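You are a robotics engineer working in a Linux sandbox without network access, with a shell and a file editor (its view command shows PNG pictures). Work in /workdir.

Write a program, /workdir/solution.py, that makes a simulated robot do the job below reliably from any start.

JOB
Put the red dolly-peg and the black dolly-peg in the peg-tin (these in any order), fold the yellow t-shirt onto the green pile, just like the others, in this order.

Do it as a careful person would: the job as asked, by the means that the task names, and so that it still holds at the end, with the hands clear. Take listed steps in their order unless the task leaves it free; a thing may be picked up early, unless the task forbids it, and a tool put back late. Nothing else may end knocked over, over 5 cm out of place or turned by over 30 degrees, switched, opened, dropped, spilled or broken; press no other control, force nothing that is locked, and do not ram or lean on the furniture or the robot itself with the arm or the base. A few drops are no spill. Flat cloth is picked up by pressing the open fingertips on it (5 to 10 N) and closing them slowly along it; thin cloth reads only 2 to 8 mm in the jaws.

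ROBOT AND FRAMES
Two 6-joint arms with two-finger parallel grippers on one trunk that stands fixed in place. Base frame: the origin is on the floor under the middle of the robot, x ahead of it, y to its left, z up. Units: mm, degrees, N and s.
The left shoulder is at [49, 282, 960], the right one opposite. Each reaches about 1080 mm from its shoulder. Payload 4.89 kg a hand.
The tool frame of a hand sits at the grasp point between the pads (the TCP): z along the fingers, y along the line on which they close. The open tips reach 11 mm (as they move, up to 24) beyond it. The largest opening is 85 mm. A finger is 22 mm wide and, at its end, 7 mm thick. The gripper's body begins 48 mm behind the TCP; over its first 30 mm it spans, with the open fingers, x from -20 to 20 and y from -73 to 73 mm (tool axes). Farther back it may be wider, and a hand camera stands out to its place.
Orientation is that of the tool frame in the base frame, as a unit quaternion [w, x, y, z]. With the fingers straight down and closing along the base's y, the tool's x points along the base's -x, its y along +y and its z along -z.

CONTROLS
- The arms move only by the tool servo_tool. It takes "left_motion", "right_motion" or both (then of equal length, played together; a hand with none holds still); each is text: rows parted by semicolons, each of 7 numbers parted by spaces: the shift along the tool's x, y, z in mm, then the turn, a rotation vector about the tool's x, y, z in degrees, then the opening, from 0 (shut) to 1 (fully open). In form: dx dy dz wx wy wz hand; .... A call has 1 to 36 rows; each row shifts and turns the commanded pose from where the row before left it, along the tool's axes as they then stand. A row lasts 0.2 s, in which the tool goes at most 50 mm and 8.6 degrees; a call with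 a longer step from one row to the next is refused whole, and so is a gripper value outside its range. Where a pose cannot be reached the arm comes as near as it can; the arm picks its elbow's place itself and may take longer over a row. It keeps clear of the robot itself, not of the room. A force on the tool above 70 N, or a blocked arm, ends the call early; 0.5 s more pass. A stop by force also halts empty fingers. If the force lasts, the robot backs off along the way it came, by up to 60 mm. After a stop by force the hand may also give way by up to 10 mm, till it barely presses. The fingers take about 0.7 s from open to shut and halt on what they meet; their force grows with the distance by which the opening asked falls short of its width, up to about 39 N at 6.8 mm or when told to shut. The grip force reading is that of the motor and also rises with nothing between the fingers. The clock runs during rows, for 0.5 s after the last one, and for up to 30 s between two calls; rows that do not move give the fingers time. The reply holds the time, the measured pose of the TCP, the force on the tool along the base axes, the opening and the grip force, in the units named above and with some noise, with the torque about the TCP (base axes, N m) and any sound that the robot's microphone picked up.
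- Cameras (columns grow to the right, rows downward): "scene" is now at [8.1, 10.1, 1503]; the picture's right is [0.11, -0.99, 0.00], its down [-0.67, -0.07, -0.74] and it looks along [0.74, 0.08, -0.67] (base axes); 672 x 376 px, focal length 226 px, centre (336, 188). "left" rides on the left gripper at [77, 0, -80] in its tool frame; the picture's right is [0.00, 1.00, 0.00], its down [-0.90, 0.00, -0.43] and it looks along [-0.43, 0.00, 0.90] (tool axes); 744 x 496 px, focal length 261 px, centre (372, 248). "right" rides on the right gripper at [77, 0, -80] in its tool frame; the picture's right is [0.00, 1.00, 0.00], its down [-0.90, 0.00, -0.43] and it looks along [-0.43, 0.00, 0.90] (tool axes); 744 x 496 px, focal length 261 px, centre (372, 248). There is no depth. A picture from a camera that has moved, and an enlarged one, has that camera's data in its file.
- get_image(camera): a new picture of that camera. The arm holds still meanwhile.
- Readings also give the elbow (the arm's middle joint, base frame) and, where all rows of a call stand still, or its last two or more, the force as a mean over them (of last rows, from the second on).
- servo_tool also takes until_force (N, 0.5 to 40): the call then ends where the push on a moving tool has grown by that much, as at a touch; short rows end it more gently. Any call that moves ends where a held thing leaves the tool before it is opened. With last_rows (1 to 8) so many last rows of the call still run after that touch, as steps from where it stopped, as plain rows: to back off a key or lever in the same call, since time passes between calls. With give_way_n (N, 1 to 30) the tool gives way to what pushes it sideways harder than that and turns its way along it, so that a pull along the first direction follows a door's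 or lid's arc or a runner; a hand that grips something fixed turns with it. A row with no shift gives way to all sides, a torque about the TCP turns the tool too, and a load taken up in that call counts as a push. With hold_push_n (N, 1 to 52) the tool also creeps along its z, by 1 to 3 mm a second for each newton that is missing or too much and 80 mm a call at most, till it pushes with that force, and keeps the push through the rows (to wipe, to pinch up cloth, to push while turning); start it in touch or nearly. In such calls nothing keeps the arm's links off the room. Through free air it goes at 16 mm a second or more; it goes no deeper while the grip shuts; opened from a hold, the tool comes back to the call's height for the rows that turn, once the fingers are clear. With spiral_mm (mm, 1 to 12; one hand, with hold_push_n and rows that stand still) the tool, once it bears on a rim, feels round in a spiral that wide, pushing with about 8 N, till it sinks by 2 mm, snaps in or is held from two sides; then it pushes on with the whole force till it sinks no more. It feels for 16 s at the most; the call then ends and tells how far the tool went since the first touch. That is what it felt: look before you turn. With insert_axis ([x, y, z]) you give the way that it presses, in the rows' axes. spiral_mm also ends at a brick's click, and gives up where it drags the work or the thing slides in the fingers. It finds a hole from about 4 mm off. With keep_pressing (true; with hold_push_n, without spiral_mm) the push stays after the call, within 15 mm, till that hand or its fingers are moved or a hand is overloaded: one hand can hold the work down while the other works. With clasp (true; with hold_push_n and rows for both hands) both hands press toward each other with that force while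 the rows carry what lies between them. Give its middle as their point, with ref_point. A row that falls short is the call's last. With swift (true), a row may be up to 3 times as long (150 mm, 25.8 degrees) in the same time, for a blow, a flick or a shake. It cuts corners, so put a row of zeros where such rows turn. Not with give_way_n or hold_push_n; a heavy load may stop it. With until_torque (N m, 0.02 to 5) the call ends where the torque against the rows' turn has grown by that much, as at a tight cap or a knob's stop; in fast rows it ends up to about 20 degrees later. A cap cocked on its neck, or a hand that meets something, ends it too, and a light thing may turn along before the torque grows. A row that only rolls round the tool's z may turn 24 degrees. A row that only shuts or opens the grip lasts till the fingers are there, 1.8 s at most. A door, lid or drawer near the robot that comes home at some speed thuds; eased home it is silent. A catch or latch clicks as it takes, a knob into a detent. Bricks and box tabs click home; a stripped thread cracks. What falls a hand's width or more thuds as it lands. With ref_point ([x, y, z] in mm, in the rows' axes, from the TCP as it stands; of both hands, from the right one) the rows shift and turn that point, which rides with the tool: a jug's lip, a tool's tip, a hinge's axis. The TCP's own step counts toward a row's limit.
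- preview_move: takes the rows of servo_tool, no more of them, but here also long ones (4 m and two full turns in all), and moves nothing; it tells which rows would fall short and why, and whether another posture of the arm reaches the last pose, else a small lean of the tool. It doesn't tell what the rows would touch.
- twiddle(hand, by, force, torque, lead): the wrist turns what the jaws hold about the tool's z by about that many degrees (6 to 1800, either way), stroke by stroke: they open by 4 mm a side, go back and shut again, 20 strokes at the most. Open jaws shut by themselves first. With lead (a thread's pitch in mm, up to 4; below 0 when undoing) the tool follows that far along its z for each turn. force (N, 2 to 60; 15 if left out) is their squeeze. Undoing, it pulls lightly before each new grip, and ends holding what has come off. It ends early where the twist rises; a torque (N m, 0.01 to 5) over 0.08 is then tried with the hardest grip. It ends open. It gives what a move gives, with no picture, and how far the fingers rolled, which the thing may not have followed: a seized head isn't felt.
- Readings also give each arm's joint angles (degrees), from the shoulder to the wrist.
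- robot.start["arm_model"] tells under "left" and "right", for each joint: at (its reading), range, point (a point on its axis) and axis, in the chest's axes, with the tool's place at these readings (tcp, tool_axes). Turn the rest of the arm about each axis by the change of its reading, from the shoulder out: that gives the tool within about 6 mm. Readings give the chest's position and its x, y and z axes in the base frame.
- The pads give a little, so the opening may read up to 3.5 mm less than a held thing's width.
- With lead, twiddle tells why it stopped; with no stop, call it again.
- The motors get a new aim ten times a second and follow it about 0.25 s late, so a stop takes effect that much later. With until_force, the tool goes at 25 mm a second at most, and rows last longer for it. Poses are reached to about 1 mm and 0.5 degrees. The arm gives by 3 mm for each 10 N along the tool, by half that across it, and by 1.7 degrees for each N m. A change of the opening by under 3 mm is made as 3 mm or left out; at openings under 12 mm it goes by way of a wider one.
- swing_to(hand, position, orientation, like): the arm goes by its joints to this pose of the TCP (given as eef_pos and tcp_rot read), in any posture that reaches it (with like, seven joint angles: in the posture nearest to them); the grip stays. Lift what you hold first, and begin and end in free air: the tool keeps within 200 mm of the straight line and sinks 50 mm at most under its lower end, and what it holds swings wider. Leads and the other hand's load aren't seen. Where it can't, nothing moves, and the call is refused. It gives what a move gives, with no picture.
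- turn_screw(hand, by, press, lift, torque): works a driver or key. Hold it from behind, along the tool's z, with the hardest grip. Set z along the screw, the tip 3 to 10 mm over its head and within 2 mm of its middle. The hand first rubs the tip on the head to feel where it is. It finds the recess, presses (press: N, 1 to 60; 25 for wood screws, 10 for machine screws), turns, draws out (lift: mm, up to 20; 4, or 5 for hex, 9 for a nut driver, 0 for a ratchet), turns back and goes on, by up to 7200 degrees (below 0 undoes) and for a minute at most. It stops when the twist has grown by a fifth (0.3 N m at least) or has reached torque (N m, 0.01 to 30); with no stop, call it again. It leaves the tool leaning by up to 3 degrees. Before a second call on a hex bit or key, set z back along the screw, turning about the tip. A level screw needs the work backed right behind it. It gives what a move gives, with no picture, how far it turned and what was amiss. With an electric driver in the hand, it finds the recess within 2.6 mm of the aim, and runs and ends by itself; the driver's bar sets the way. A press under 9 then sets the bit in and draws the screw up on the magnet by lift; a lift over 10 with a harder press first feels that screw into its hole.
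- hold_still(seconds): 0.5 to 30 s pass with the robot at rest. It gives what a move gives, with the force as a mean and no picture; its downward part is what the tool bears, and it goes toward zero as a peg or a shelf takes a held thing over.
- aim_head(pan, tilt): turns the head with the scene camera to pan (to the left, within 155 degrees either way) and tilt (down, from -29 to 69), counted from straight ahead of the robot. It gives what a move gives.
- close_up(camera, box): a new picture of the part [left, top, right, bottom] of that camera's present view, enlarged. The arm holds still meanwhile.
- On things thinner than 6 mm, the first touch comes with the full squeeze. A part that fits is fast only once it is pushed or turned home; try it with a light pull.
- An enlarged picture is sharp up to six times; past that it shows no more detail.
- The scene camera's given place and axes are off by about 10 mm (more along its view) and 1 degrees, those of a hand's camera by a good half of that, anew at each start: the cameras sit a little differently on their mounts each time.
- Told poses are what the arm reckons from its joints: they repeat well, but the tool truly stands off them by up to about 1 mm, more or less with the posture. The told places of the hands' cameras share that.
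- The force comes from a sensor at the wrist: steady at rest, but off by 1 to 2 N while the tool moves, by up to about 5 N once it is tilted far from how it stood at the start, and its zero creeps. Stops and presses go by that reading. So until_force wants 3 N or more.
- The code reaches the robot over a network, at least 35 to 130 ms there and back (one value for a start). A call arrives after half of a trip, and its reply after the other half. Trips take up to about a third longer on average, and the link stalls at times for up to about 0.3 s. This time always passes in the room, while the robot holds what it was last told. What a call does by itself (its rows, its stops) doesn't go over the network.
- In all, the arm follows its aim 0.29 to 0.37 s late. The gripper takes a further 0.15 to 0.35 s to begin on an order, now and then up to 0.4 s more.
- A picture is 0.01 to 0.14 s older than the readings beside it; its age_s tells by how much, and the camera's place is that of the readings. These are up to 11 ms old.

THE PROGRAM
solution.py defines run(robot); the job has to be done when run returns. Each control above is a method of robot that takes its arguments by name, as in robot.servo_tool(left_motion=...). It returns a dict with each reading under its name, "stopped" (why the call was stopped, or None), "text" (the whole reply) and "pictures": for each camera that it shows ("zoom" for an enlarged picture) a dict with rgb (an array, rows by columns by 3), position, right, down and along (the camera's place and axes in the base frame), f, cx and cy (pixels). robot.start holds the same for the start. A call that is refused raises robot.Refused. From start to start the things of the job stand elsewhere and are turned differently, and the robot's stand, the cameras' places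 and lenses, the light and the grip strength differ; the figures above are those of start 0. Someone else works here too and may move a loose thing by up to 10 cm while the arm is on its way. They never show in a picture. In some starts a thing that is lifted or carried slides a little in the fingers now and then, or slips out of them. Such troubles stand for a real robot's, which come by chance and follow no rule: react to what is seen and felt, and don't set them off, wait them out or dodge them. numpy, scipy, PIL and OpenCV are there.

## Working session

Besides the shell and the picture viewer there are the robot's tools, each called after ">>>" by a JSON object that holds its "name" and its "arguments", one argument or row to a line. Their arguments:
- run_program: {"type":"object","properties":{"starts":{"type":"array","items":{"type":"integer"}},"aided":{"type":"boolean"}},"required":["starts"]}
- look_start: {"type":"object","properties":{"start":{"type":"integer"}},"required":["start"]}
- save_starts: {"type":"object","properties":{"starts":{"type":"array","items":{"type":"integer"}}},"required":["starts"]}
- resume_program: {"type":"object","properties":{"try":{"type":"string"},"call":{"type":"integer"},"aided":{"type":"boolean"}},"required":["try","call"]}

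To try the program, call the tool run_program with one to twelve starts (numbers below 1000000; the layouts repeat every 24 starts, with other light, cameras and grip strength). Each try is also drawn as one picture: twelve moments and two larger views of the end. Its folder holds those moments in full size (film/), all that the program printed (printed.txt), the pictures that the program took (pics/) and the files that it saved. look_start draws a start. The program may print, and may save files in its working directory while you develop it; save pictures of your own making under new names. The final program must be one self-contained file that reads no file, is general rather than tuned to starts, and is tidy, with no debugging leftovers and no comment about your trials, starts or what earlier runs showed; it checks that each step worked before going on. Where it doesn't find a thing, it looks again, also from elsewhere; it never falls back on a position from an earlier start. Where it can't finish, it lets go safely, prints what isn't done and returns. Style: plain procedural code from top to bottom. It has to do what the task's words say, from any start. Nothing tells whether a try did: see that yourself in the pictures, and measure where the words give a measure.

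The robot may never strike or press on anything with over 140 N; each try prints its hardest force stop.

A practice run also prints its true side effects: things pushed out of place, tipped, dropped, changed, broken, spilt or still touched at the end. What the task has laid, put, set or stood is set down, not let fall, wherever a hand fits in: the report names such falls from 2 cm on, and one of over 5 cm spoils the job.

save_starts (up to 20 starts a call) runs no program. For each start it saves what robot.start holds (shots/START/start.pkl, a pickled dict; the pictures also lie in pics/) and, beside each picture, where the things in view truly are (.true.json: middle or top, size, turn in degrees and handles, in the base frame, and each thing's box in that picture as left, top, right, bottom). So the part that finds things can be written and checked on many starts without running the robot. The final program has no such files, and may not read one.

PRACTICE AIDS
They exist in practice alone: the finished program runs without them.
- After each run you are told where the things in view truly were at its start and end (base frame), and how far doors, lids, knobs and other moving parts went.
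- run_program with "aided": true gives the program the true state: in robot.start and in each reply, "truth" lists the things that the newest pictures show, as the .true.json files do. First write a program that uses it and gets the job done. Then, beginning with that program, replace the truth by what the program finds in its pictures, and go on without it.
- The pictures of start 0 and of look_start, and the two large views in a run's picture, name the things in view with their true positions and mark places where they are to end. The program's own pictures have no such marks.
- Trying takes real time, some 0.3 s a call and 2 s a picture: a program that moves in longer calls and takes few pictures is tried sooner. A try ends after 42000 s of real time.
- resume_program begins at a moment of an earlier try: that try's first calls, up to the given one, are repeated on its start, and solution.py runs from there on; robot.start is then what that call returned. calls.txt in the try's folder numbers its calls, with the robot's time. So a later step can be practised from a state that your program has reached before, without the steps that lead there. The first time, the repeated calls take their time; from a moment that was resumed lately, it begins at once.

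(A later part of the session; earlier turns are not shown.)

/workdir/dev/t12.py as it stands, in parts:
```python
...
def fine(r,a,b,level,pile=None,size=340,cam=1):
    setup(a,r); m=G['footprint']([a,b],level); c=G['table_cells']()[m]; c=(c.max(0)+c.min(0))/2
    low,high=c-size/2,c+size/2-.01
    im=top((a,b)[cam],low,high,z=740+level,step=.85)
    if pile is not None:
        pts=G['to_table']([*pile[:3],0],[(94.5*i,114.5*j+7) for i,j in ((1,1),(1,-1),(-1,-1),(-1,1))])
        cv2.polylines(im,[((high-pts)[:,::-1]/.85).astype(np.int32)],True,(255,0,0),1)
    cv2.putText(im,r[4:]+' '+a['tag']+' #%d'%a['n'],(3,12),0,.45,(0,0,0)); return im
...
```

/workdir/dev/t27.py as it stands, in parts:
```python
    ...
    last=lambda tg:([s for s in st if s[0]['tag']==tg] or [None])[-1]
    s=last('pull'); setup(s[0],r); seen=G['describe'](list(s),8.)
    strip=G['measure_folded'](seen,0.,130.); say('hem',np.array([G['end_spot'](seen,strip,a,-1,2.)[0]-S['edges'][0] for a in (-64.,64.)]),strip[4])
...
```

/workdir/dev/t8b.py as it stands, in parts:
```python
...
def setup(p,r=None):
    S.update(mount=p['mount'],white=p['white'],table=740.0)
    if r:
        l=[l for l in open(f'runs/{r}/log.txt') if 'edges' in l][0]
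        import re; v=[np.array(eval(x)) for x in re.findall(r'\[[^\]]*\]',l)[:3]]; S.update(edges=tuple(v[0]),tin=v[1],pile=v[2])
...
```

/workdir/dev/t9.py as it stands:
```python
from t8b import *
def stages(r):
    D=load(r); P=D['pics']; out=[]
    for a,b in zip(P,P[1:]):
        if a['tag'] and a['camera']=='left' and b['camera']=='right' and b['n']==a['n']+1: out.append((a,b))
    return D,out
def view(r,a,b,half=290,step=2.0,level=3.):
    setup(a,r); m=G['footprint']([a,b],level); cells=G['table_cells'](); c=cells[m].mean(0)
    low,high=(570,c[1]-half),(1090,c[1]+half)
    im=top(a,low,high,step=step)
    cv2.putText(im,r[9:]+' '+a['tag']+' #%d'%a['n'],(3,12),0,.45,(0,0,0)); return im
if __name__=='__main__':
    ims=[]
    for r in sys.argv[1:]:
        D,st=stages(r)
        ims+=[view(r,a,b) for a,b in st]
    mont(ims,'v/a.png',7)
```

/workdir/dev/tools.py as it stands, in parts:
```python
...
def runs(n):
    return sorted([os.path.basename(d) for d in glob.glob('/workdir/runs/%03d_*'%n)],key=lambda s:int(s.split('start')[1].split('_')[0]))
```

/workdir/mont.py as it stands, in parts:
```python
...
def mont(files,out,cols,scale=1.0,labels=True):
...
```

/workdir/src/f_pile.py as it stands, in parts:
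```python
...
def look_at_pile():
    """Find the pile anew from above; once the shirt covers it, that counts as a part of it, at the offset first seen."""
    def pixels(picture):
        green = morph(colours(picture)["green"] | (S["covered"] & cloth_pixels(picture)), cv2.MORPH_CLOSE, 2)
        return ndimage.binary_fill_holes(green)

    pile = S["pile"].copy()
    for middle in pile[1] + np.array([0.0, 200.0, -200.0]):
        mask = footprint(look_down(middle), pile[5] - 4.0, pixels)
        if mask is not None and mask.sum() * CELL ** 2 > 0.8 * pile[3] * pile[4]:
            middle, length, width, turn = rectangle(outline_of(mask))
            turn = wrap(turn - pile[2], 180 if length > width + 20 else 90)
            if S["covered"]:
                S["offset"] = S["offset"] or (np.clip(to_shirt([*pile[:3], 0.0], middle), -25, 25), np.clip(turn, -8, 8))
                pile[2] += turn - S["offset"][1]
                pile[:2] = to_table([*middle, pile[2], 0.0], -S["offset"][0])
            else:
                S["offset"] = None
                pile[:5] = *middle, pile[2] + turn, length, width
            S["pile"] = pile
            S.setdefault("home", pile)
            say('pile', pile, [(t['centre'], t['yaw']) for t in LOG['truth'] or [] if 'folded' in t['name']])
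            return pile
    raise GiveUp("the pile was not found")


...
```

```bash
cd /workdir; cat > dev/t29.py <<'EOF'
from t12 import *
# the yellow outline against the true pose of the upper green shirt, after laying and at the end
ims=[]
for r in runs(int(sys.argv[1])):
    D,st=stages(r)
    home=[i for i,s in enumerate(st) if s[0]['tag']=='home']
    if not home: continue
    out=[]
    for a,b in (st[home[0]-1] if home[0] else None,st[home[-1]]):
        setup(a,r); seen=G['describe']([a,b],14.,42.)
        g=sorted([t for t in (a['truth'] or [])+(b['truth'] or []) if 'folded' in t['name']],key=lambda t:-t['centre'][2])
        if not g or g[0]['centre'][2]<765: out.append('no truth'); continue
        lie=[*g[0]['centre'][:2],g[0]['yaw']+90,0.]; loc=G['to_shirt'](lie,seen['outline'])
        mid=loc[np.abs(loc[:,0])<60]; fold=np.median(mid[mid[:,1]<0,1])
        y=[t for t in b['truth'] if 'yellow' in t['name']][0]
        out.append('%s %s fold %d c %s neck %s'%(loc.min(0).round(),loc.max(0).round(),fold,G['to_shirt'](lie,np.array(y['centre'][:2])).round(),G['to_shirt'](lie,np.array(y['neck'][:2])).round()))
        im=[]
        for p in (a,b):
            c=np.array(lie[:2]); low,high=c-170,c+169.99; t=top(p,low,high,z=786.,step=.85,truth=False)
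            for pts,col in ((G['to_table'](lie,[(94.5*i,114.5*j) for i,j in ((1,1),(1,-1),(-1,-1),(-1,1))]),(255,0,0)),(seen['outline'],(0,0,255))):
                cv2.polylines(t,[((high-pts)[:,::-1]/.85).astype(np.int32)],True,col,1)
            cv2.putText(t,r[4:]+' '+p['tag']+' '+p['camera'],(3,12),0,.45,(0,0,0)); im.append(t)
        if r.split('start')[1] in sys.argv[2:]: ims+=im
    print(r,g and g[0].get('size')); [print('    ',o) for o in out]
mont(ims,'v/a.png',4)
EOF
python3 dev/t29.py 17 12 21 23
```

```text
017_start0 [189.0, 229.0, 21.0]
     [ -90. -102.] [ 93. 117.] fold -98 c [ 3. -1.] neck [  9. 107.]
     [ -90. -104.] [ 92. 106.] fold -100 c [ 3. -2.] neck [  8. 108.]
017_start7 [189.0, 229.0, 21.0]
     [ -94. -108.] [103. 119.] fold -103 c [ 2. -4.] neck [  7. 107.]
     [ -94. -108.] [101. 114.] fold -98 c [ 1. -3.] neck [  3. 109.]
017_start9 [189.0, 229.0, 21.0]
     [-104. -104.] [103. 117.] fold -102 c [-2. -0.] neck [  8. 108.]
     [-102. -102.] [103. 109.] fold -97 c [-2.  1.] neck [  6. 111.]
017_start12 [189.0, 229.0, 21.0]
     [-96. -97.] [ 93. 119.] fold -93 c [-3.  4.] neck [ -6. 107.]
     [-97. -99.] [ 93. 113.] fold -97 c [-2.  4.] neck [ -4. 108.]
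017_start13 [189.0, 229.0, 21.0]
     [ -98. -108.] [ 98. 120.] fold -102 c [-0. -3.] neck [ -6. 117.]
     [ -96. -106.] [ 98. 108.] fold -105 c [-2. -2.] neck [ -4. 121.]
017_start16 [189.0, 229.0, 21.0]
     [-102. -104.] [106. 116.] fold -98 c [ 0. -2.] neck [ 14. 108.]
     [ -98. -105.] [106. 109.] fold -91 c [4. 1.] neck [ 24. 113.]
017_start19 [189.0, 229.0, 21.0]
     [ -96. -105.] [ 99. 120.] fold -102 c [ 2. -4.] neck [  9. 113.]
     [ -96. -108.] [100. 111.] fold -99 c [ 3. -3.] neck [ 11. 114.]
017_start21 [189.0, 229.0, 21.0]
     [ -95. -103.] [101. 121.] fold -99 c [2. 2.] neck [-13. 115.]
     [ -96. -100.] [ 99. 110.] fold -92 c [2. 3.] neck [-10. 119.]
017_start23 [189.0, 229.0, 21.0]
     [-94. -98.] [ 98. 125.] fold -93 c [5. 5.] neck [-10. 120.]
     [-94. -99.] [ 97. 117.] fold -93 c [4. 5.] neck [ -8. 120.]
```

View /workdir/v/a.png

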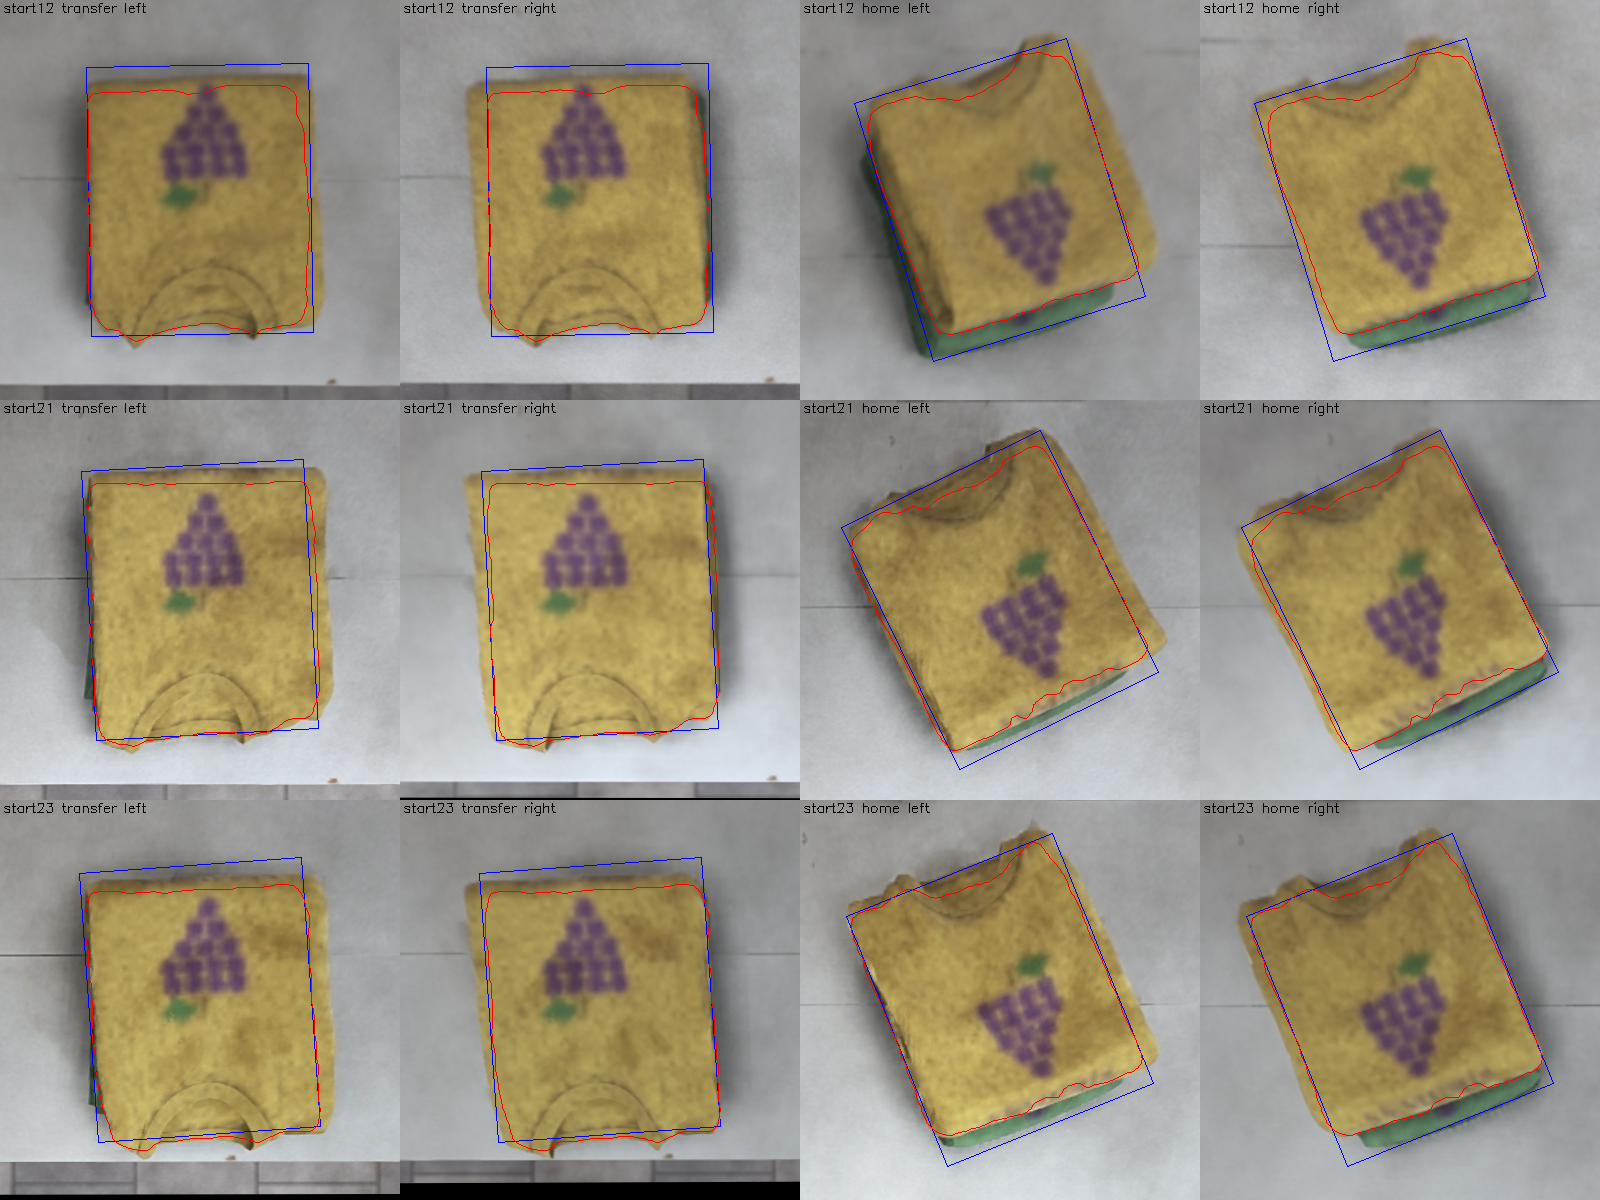

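```bash
cd /workdir && wc -l src/*.py && cat src/f_pile.py
```

```text
  268 src/a_base.py
  172 src/b_see.py
  380 src/c_pegs.py
  218 src/d_shirt.py
  365 src/e_cloth.py
  140 src/f_pile.py
  242 src/g_fold.py
   40 src/h_run.py
 1825 total


# ---------------------------------------------------------------- sliding and turning the pile

def look_at_pile():
    """Find the pile anew from above; once the shirt covers it, that counts as a part of it, at the offset first seen."""
    def pixels(picture):
        green = morph(colours(picture)["green"] | (S["covered"] & cloth_pixels(picture)), cv2.MORPH_CLOSE, 2)
        return ndimage.binary_fill_holes(green)

    pile = S["pile"].copy()
    for middle in pile[1] + np.array([0.0, 200.0, -200.0]):
        mask = footprint(look_down(middle), pile[5] - 4.0, pixels)
        if mask is not None and mask.sum() * CELL ** 2 > 0.8 * pile[3] * pile[4]:
            middle, length, width, turn = rectangle(outline_of(mask))
            turn = wrap(turn - pile[2], 180 if length > width + 20 else 90)
            if S["covered"]:
                S["offset"] = S["offset"] or (np.clip(to_shirt([*pile[:3], 0.0], middle), -25, 25), np.clip(turn, -8, 8))
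                pile[2] += turn - S["offset"][1]
                pile[:2] = to_table([*middle, pile[2], 0.0], -S["offset"][0])
            else:
                S["offset"] = None
                pile[:5] = *middle, pile[2] + turn, length, width
            S["pile"] = pile
            S.setdefault("home", pile)
            say('pile', pile, [(t['centre'], t['yaw']) for t in LOG['truth'] or [] if 'folded' in t['name']])
            return pile
    raise GiveUp("the pile was not found")


def push_pile(shift, turn):
    """Push the pile with two fingertips low on one of its sides, as nearly by a shift and a turn as that side allows."""
    pile = S["pile"]
    turn = np.clip(turn, -np.linalg.norm(shift) / 6, np.linalg.norm(shift) / 6)
    quarters = round(wrap(heading(shift) - pile[2] - turn / 2) / 90)
    inward = pile[2] + 90 * quarters
    slant = np.clip(wrap(heading(shift) - inward - turn / 2), -26.0, 26.0)
    way = direction(inward + turn / 2 + slant)
    depth, side = pile[3:5][::-1 if quarters % 2 else 1] / 2
    aside = np.clip(-depth * np.tan(np.radians(slant)) - depth ** 2 * np.radians(turn) / (shift @ way), 62 - side, side - 62)
    stations = [(0.0, 28.0, 110.0), (0.0, 28.0, 4.0)] + [(share, 0.0, 4.0) for share in (0.0, 0.25, 0.5, 0.75, 1.0)]
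    stations += [(1.0, 26.0, 8.0), (1.0, 30.0, 110.0)]
    for part, pitch, hand, flip in itertools.product((1.0, 0.5, 0.25), (22.0, 10.0, 0.0), HANDS[::-1], (1, -1)):
        poses = []
        for share, gap, height in stations:
            facing = direction(inward + part * share * turn)
            spot = pile[:2] + part * share * (shift @ way) * way - (depth + 4.0 + gap) * facing + aside * leftward(facing)
            poses.append(tips_at(spot, height, tool(heading(flip * facing), flip * pitch), FULL_OPENING))
        if all(possible(hand, pose, ["tin"]) for pose in poses):
            say('push', part, hand, pitch, flip, shift, turn, slant, aside)
            travel({hand: poses[0], OTHER[hand]: parked(OTHER[hand])})
            move({hand: poses[1:]}, speed=130.0)
            S["pile"] = pile + part * np.array([*(shift @ way) * way, turn, 0, 0, 0])
            return True
    return False


def twisting_way(hand, inward, stroke, pitch, flip):
    """Waypoints on which shut fingertips push low on one side of the pile, near its corner, and go round with it."""
    pile = S["pile"]
    depth, side = pile[3:5][::-1 if round((inward - pile[2]) / 90) % 2 else 1] / 2
    stations = [(0.0, 26.0, 100.0), (0.0, 26.0, 4.0)] + [(share, 0.0, 4.0) for share in np.linspace(0.0, 1.0, 9)]
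    way = []
    for share, gap, height in stations + [(1.0, 24.0, 8.0), (1.0, 28.0, 100.0)]:
        facing = direction(inward + share * (stroke + 3.0 * np.sign(stroke)))
        spot = pile[:2] - (depth + 8.0 + gap) * facing - np.sign(stroke) * (side - 35.0) * leftward(facing)
        way.append(carried(hand, spot, height, tool(heading(flip * facing), flip * pitch), 0.0))
        fingers = way[-1][1][:, 2]
        if not possible(hand, way[-1], ["tin"]) or fingers[:2] @ facing < 0.08 or fingers[2] > -0.8:
            return None
    return way if np.abs(np.diff([posture(hand, *pose[:2])[1] for pose in way])).max() < 90 else None


def turn_pile(turn):
    """Twist the pile on the spot between both hands, by as much of a turn as the arms allow in one stroke."""
    pile = S["pile"]
    strokes = [stroke for stroke in (turn, *range(-120, 121, 10)) if abs(stroke) <= 120 and abs(wrap(turn - stroke)) < abs(turn) - 5]
    for stroke in sorted(strokes, key=lambda stroke: abs(wrap(turn - stroke))):
        for inward in pile[2] + np.arange(0.0, 360.0, 90.0):
            options = [[way for pitch in (20.0, 10.0) for flip in (1, -1)
                        for way in [twisting_way(hand, inward + 90 * (1 - SIDE[hand]), stroke, pitch, flip)] if way] for hand in HANDS]
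            for ways in itertools.product(*options):
                if arms_gap(*([arm_balls(hand, *pose[:2]) for pose in way] for hand, way in zip(HANDS, ways))) > 55:
                    say('cage', turn, stroke, wrap(inward), [round(np.degrees(np.arccos(-w[k][1][2, 2]))) for w in ways for k in (2, -3)])
                    travel({hand: way[0] for hand, way in zip(HANDS, ways)})
                    move({hand: way[1:] for hand, way in zip(HANDS, ways)}, speed=130.0)
                    S["pile"] = pile + np.array([0, 0, stroke, 0, 0, 0])
                    return True
    return False


def slide_pile(goal, tolerance):
    """Slide the pile to a goal (x, y, heading); tell whether it stands there."""
    for pushes in range(6):
        pile = look_at_pile()
        if np.linalg.norm(goal[:2] - pile[:2]) < tolerance:
            return True
        if pushes == 5 or not push_pile(goal[:2] - pile[:2], wrap(goal[2] - pile[2])):
            return False


def face_pile(goal):
    """Turn the pile till its collars point along a heading; tell whether they do."""
    for strokes in range(7):
        turn = wrap(goal - S["pile"][2])
        if abs(turn) < 8.0:
            return True
        if strokes == 6 or not turn_pile(turn):
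            return False
        look_at_pile()


def make_room():
    """Slide the pile aside if it stands where the shirt is to be spread."""
    pile, y = S["pile"], max(-435.0, S["edges"][1] + 135)
    if pile[1] > y + 35:
        slide_pile(np.array([min(pile[0], S["edges"][0] + 190), y, pile[2]]), 35.0)


def fetch_pile(y):
    """Slide the pile to a y near the table's edge, where both hands reach it, and turn its collars to the robot."""
    slide_pile(np.array([S["edges"][0] + 150, y, S["pile"][2]]), 25.0)
    if not face_pile(180.0) and abs(wrap(S["pile"][2] - 180.0)) > 20:
        raise GiveUp("the pile could not be turned")


def pile_is_home(distance=45.0, turn=25.0):
    home = S.get("home", S["pile"])
    return np.linalg.norm(S["pile"][:2] - home[:2]) < distance and abs(wrap(S["pile"][2] - home[2])) < turn


def return_pile():
    """Turn and slide the pile back to how it stood."""
    look_at_pile()
    for _ in range(2):
        if abs(wrap(S["home"][2] - S["pile"][2])) > 15:
            face_pile(S["home"][2])
        slide_pile(S["home"], 20.0)
        if pile_is_home(30.0, 18.0):
            return
```

```bash
cd /workdir && cat src/g_fold.py src/h_run.py
```

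```text
# ---------------------------------------------------------------- folding the shirt

FOLDED_HALF_WIDTH, FOLD_FROM_EDGE = 91.0, 171.0
SHOULDER_ACROSS, SHOULDER_INSET, SHOULDER_OPENING = 73.0, 10.0, 38.0


def fold_job(spot, target, closing, tilt):
    """The job that turns cloth over from a spot to a target, with the fingers tilting back by some degrees on the way."""
    span = target - spot
    peak = max(0.45 * np.linalg.norm(span) - 12.0, 28.0)
    arc = ((0.06, 0.2), (0.25, 0.6), (0.5, 1.0), (0.75, 0.6), (0.92, 0.25), (1.0, 0.0))
    return job(spot, closing, [stop(spot + share * span, 12.0 + rise * peak, 0.0, -tilt * (k + 1) / len(arc) * unit(span))
                               for k, (share, rise) in enumerate(arc)], 0.5)


def side_spot(seen, lie, side, up, depth):
    """The spot at a depth inside the outline that lies farthest to one side of the shirt, at a place along its length."""
    spots = seen["spots"][value_at(seen["inside"], seen["spots"]) >= depth]
    local = to_shirt(lie, spots)
    return spots[np.argmax(side * local[:, 0] - 20.0 * np.maximum(np.abs(local[:, 1] - up) - 4.0, 0.0))]


def end_spot(seen, lie, across, end, depth):
    """The spot at a depth inside the outline that lies farthest to the hem (-1) or the collar (1), at a place across the shirt."""
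    return side_spot(seen, np.array([*lie[:2], lie[2] + 90, 0.0]), -end, across, depth)


def side_edges(seen, lie, ups):
    """How far the outline reaches to the shirt's right and left at places along its length."""
    local = to_shirt(lie, seen["outline"])
    bands = [local[np.abs(local[:, 1] - up) < 6, 0] for up in ups]
    return np.array([(band.min(), band.max()) if len(band) else (0.0, 0.0) for band in bands])


def measure_folded(seen, turn, span):
    """The lie of a shirt with folded sides, whose heading is about the given one: (x, y, heading, 0, length, width)."""
    ups = np.arange(-span - 10.0, span + 1.0, 10.0)
    for _ in range(2):
        lie = np.array([*seen["middle"], turn, 0.0])
        edges = side_edges(seen, lie, ups)
        slope, centre = np.polyfit(ups, edges.mean(1), 1)
        turn += np.degrees(np.arctan(slope))
    local = to_shirt(lie, seen["outline"]) - (centre, 0.0)
    behind = local[(np.abs(local[:, 0]) < 60) & (local[:, 1] < 0), 1]
    start = np.median(behind) if len(behind) else local[:, 1].min()
    return np.array([*to_table(lie, (centre, start)), turn, 0.0, local[:, 1].max() - start, np.diff(edges).mean()])


def fold_side(seen, lie, side, slack):
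    """Turn one side of the shirt, with its sleeve, over onto its back; return what is seen then, if the fold is straight."""
    for _ in range(2):
        for sleeve_up in (305.0, 280.0, 255.0):
            jobs = []
            for up, depth, crease in ((max(32.0, lie[5] + 19.0), 9.0, 96.0), (sleeve_up, 10.0, 99.0)):
                spot = side_spot(seen, lie, side, up, depth)
                across, up = to_shirt(lie, spot)
                if side * across > crease + 25:
                    jobs.append(fold_job(spot, to_table(lie, (2 * side * crease - across, up)), lie[2] + 90, 50.0))
            plan = plan_jobs(*jobs)[1] if jobs else None
            if plan:
                break
        say('side', side, sleeve_up, plan and {h: (to_shirt(lie, r['spot']).round().tolist(), round(r['yaw']), round(r['lean'])) for h, r in plan.items()})
        if plan is None:
            return None
        carry(plan, 30.0)
        seen = look_at_shirt(seen["middle"][1], 8.0)
        edge = side * side_edges(seen, lie, np.linspace(lie[5] + 35, 370, 9))[:, int(side > 0)]
        say('edge', edge)
        if np.abs(edge - FOLDED_HALF_WIDTH).max() < 20.0 * slack:
            return seen
    return None


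def pull_hem(seen, turn):
    """Pull the narrow strip by its hem till that stands out over the table's edge; return what is seen then, if it does."""
    for _ in range(2):
        strip = measure_folded(seen, turn, 140.0)
        end = np.array([S["edges"][0] - 8.0, to_table(strip, (0.0, 280.0))[1]])
        jobs = []
        for across in (-64.0, 64.0):
            spot, target = end_spot(seen, strip, across, -1, 7.0), end + (0.0, across)
            jobs.append(job(spot, strip[2], [stop(spot + share * (target - spot), 10.0, -share * wrap(strip[2]), (share * 40.0, 0.0))
                                             for share in (0.3, 1.0)], 0.5))
        carry(plan_jobs(*jobs)[1], 34.0, thickness=1.5, speed=90.0)
        seen = look_at_shirt(seen["middle"][1], 8.0)
        hem = [end_spot(seen, measure_folded(seen, 0.0, 130.0), across, -1, 2.0)[0] - S["edges"][0] for across in (-64.0, 64.0)]
        say('pull', strip, measure_folded(seen, 0.0, 130.0), np.array(hem))
        if max(hem) < 0.0:
            return seen
        if min(hem) < -10.0:
            break
    return None


def fold_top(seen):
    """Turn the strip's upper half over by its shoulders, till they too stand out over the edge; return what is seen then."""
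    for _ in range(2):
        strip = measure_folded(seen, 0.0, 130.0)
        if strip[4] < 0.85 * BODY_LENGTH:
            break
        ahead = direction(strip[2])
        end = strip[:2] - (strip[0] - S["edges"][0] + 13.0) / ahead[0] * ahead
        jobs = []
        for side in (-1, 1):
            spot = end_spot(seen, strip, side * SHOULDER_ACROSS, 1, SHOULDER_INSET)
            jobs.append(fold_job(spot, end + to_shirt(strip, spot)[0] * leftward(ahead), strip[2] + 22.0 * side, 50.0))
        plan = plan_jobs(*jobs)[1]
        say('top', strip, end, plan and {h: (r['spot'].round().tolist(), round(r['yaw']), round(np.degrees(np.arccos(-r['rotation'][2, 2]))), round(r['lean'])) for h, r in plan.items()})
        carry(plan, SHOULDER_OPENING, least=2.4)
        seen = look_at_shirt(seen["middle"][1], 14.0)
    return seen


def face_flaw(seen, lie):
    """How far a folded shirt is from being smooth, with its print showing in the middle; 1 is the most that will do."""
    body = seen["spots"][value_at(seen["inside"], seen["spots"]) > 8]
    if len(seen["print"]) < 150 or len(body) == 0:
        return np.inf
    say('face', len(seen["print"]), to_shirt(lie, seen["print"]).mean(0), np.percentile(value_at(seen["height"], body), (50, 90)))
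    return max(abs(to_shirt(lie, seen["print"])[:, 0].mean()) / 20.0, np.percentile(value_at(seen["height"], body), 90) / 41.0)


def good_packet(seen, slack):
    """The lie of the folded shirt at the table's edge, if it is square and of the right size."""
    packet = measure_folded(seen, 180.0, 50.0)
    widest = np.abs(to_shirt(packet, seen["outline"])[:, 0]).max()
    flaws = (abs(packet[0] - S["edges"][0] - FOLD_FROM_EDGE) / 18.0, abs(packet[5] - 186.0) / 17.0, abs(wrap(packet[2] - 180.0)) / 9.0,
             (widest - FOLDED_HALF_WIDTH) / 20.0, face_flaw(seen, packet))
    say('packet', packet, (100 * np.array(flaws)).round())
    return packet if max(flaws) < slack else None


def fold_on_table(slack):
    """Spread the shirt face down, fold its sides in and its upper half down; return the lie of the packet, or None."""
    tag('heap')
    seen, lie = spread_shirt()
    for side in (1, -1):
        tag('side%d' % side)
        seen = seen and fold_side(seen, lie, side, slack)
    tag('pull')
    seen = seen and pull_hem(seen, lie[2])
    tag('top')
    return seen and good_packet(fold_top(seen), slack)


# ---------------------------------------------------------------- laying the shirt on the pile

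def scoop(hand, spot, height, opening, turn):
    """A waypoint with the fingers nearly level and one over the other, the pad of the lower tip at a spot and a height."""
    rotation = tool(turn - 14.0 * SIDE[hand], 70.0) @ spin(UP, 90.0 * SIDE[hand])
    upward = rotation[:, 1] * np.sign(rotation[2, 1])
    return above(spot, height) - tip_reach(opening) * rotation[:, 2] + opening / 2 * upward, rotation, opening


def scoops(middle, height, opening, turn=0.0):
    """Such waypoints for both hands, side by side."""
    return {hand: scoop(hand, middle + SIDE[hand] * 70.0 * direction(turn + 90), height, opening, turn) for hand in HANDS}


def grip_packet(packet):
    """Take all layers of the folded shirt where they stand out over the table's edge; return where, or None."""
    spot = to_table(packet, (0.0, (S["edges"][0] - 9.0 - packet[0]) / direction(packet[2])[0]))
    behind = spot - (38.0, 0.0)
    travel(scoops(behind, 90.0, FULL_OPENING))
    if not move(through(scoops(behind, -50.0, FULL_OPENING), scoops(spot, -50.0, FULL_OPENING)), 130.0):
        closing = ((-46, 72), (-38, 62), (-28, 52), (-18, 42), (-9, 32), (-3, 26), (0, 20), (1, 14), (1, 0), (1, 0), (1, 0))
        play(through(*[scoops(spot, height, opening) for height, opening in closing]))
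        if all(map(holds_cloth, HANDS)):
            return spot
        set_opening(dict.fromkeys(HANDS, 26.0))
    move(through(scoops(behind - (15.0, 0.0), -5.0, 26.0), scoops(behind - (15.0, 0.0), 90.0, 26.0)), 130.0)
    return None


def lay_on_pile(packet, start):
    """Lift the gripped shirt by its collar end, lower its fold onto that of the pile and draw it down; tell whether that was done."""
    pile, top = S["pile"], S["pile"][5] + 2.0
    length, lifted = np.linalg.norm(packet[:2] - start), 0.4 * (packet[:2] - start)
    high = top + length + 45.0
    lifting = through(scoops(start, 25.0, 0.0), scoops(start + 0.5 * lifted, 0.6 * length, 0.0), scoops(start + lifted, high, 0.0))
    if move(lifting, 150.0) or not all(map(holds_cloth, HANDS)) or hanging_shirt()[0] > length + 60:
        set_down()
        return False
    skew = wrap(packet[2] - 180.0)
    turn = wrap(pile[2] - 180.0) - 0.7 * skew + 1.0

    def over_pile(near, up, opening):
        aside = 0.7 * np.sin(np.radians(skew)) * max(length - near, 0.0)
        return scoops(to_table([*pile[:3], 0.0], (aside, near - 105.0)), top + up, opening, turn)

    stops = [(-10.0, high - top), (-10.0, length)]
    stops += [(near * length, up * length) for near, up in ((0.05, 0.85), (0.3, 0.7), (0.58, 0.5), (0.84, 0.27), (0.96, 0.14))]
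    rows = path(through(*[over_pile(near, up, 0.0) for near, up in stops + [(length, 12.0)]]), 150.0)
    leaving = [over_pile(length + back, 12.0 + up, 22.0) for back, up in ((0, 0), (0, 0), (8, 0), (25, 0), (50, 5), (65, 30), (70, 70))]
    if play({hand: rows[hand] + [step[hand] for step in leaving] for hand in HANDS}):
        set_down()
        return False
    S["covered"] = True
    return True


def lies_neatly(slack):
    """Whether the shirt lies smooth and face up on the pile, flush with the others on all four sides."""
    pile = S["pile"]
    seen = look_at_shirt(pile[1], 14.0, pile[5] + 2.0)
    lie = [*pile[:2] + 7.0 * direction(pile[2]), pile[2], 0.0]
    local = to_shirt(lie, seen["outline"])
    beyond = np.array([local.max(0), -local.min(0)]) - (pile[4] / 2 + 5.5, pile[3] / 2 + 7.0)
    flaws = beyond.max() / 13.0, -beyond.min() / 20.0, np.abs(beyond.sum(0)).max() / 22.0, face_flaw(seen, lie)
    say('neat', beyond.round(), (100 * np.array(flaws)).round(), round(wrap(measure_folded(seen, pile[2], 60.0)[2] - pile[2])))
    dev_look('laid')
    return max(flaws) < slack


def fold_onto_pile(again, slack):
    """Fold the shirt, lay it on the pile and put that back; tell whether the shirt then lies neatly."""
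    if again:
        tag('shake')
        shake_out()
        S["covered"] = False
    tag('room')
    make_room()
    packet = fold_on_table(slack)
    if packet is None:
        return False
    tag('fetch')
    fetch_pile(min(packet[1] - 275.0, -250.0))
    tag('transfer')
    for _ in range(2):
        packet = good_packet(look_at_shirt(packet[1], 14.0), slack + 0.2)
        if packet is None:
            return False
        start = grip_packet(packet)
        if start is not None:
            break
    if start is None or not lay_on_pile(packet, start) or not lies_neatly(slack):
        return False
    tag('home')
    return_pile()
    return lies_neatly(slack + 0.4)


# ---------------------------------------------------------------- the job

def free_hands():
    """Lay down what the hands hold and park them."""
    set_down()
    travel({hand: parked(hand) for hand in HANDS})


def guarded(step, *arguments):
    """The result of a step; where it cannot be finished, None, with the hands freed."""
    try:
        return step(*arguments)
    except (GiveUp, S["robot"].Refused) as reason:
        print("Stopped:", reason)
        if step is not free_hands:
            guarded(free_hands)
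        return None


def run(robot):
    begin(robot)
    pegs_in, folded = [], False
    if guarded(survey):
        guarded(put_pegs_in_tin, pegs_in)
        for attempt, slack in enumerate((1.0, 1.1, 1.3, 2.0)):
            folded = guarded(fold_onto_pile, attempt > 0, slack)
            if folded:
                break
        if not pile_is_home():
            guarded(return_pile)
        if not pile_is_home():
            print("Not done: the green pile is not back in its place.")
    guarded(free_hands)
    for colour in PEG_COLOURS:
        if colour not in pegs_in:
            print("Not done: the %s peg is not in the tin." % colour)
    if not folded:
        print("Not done: the yellow t-shirt does not lie neatly folded on the pile.")
```

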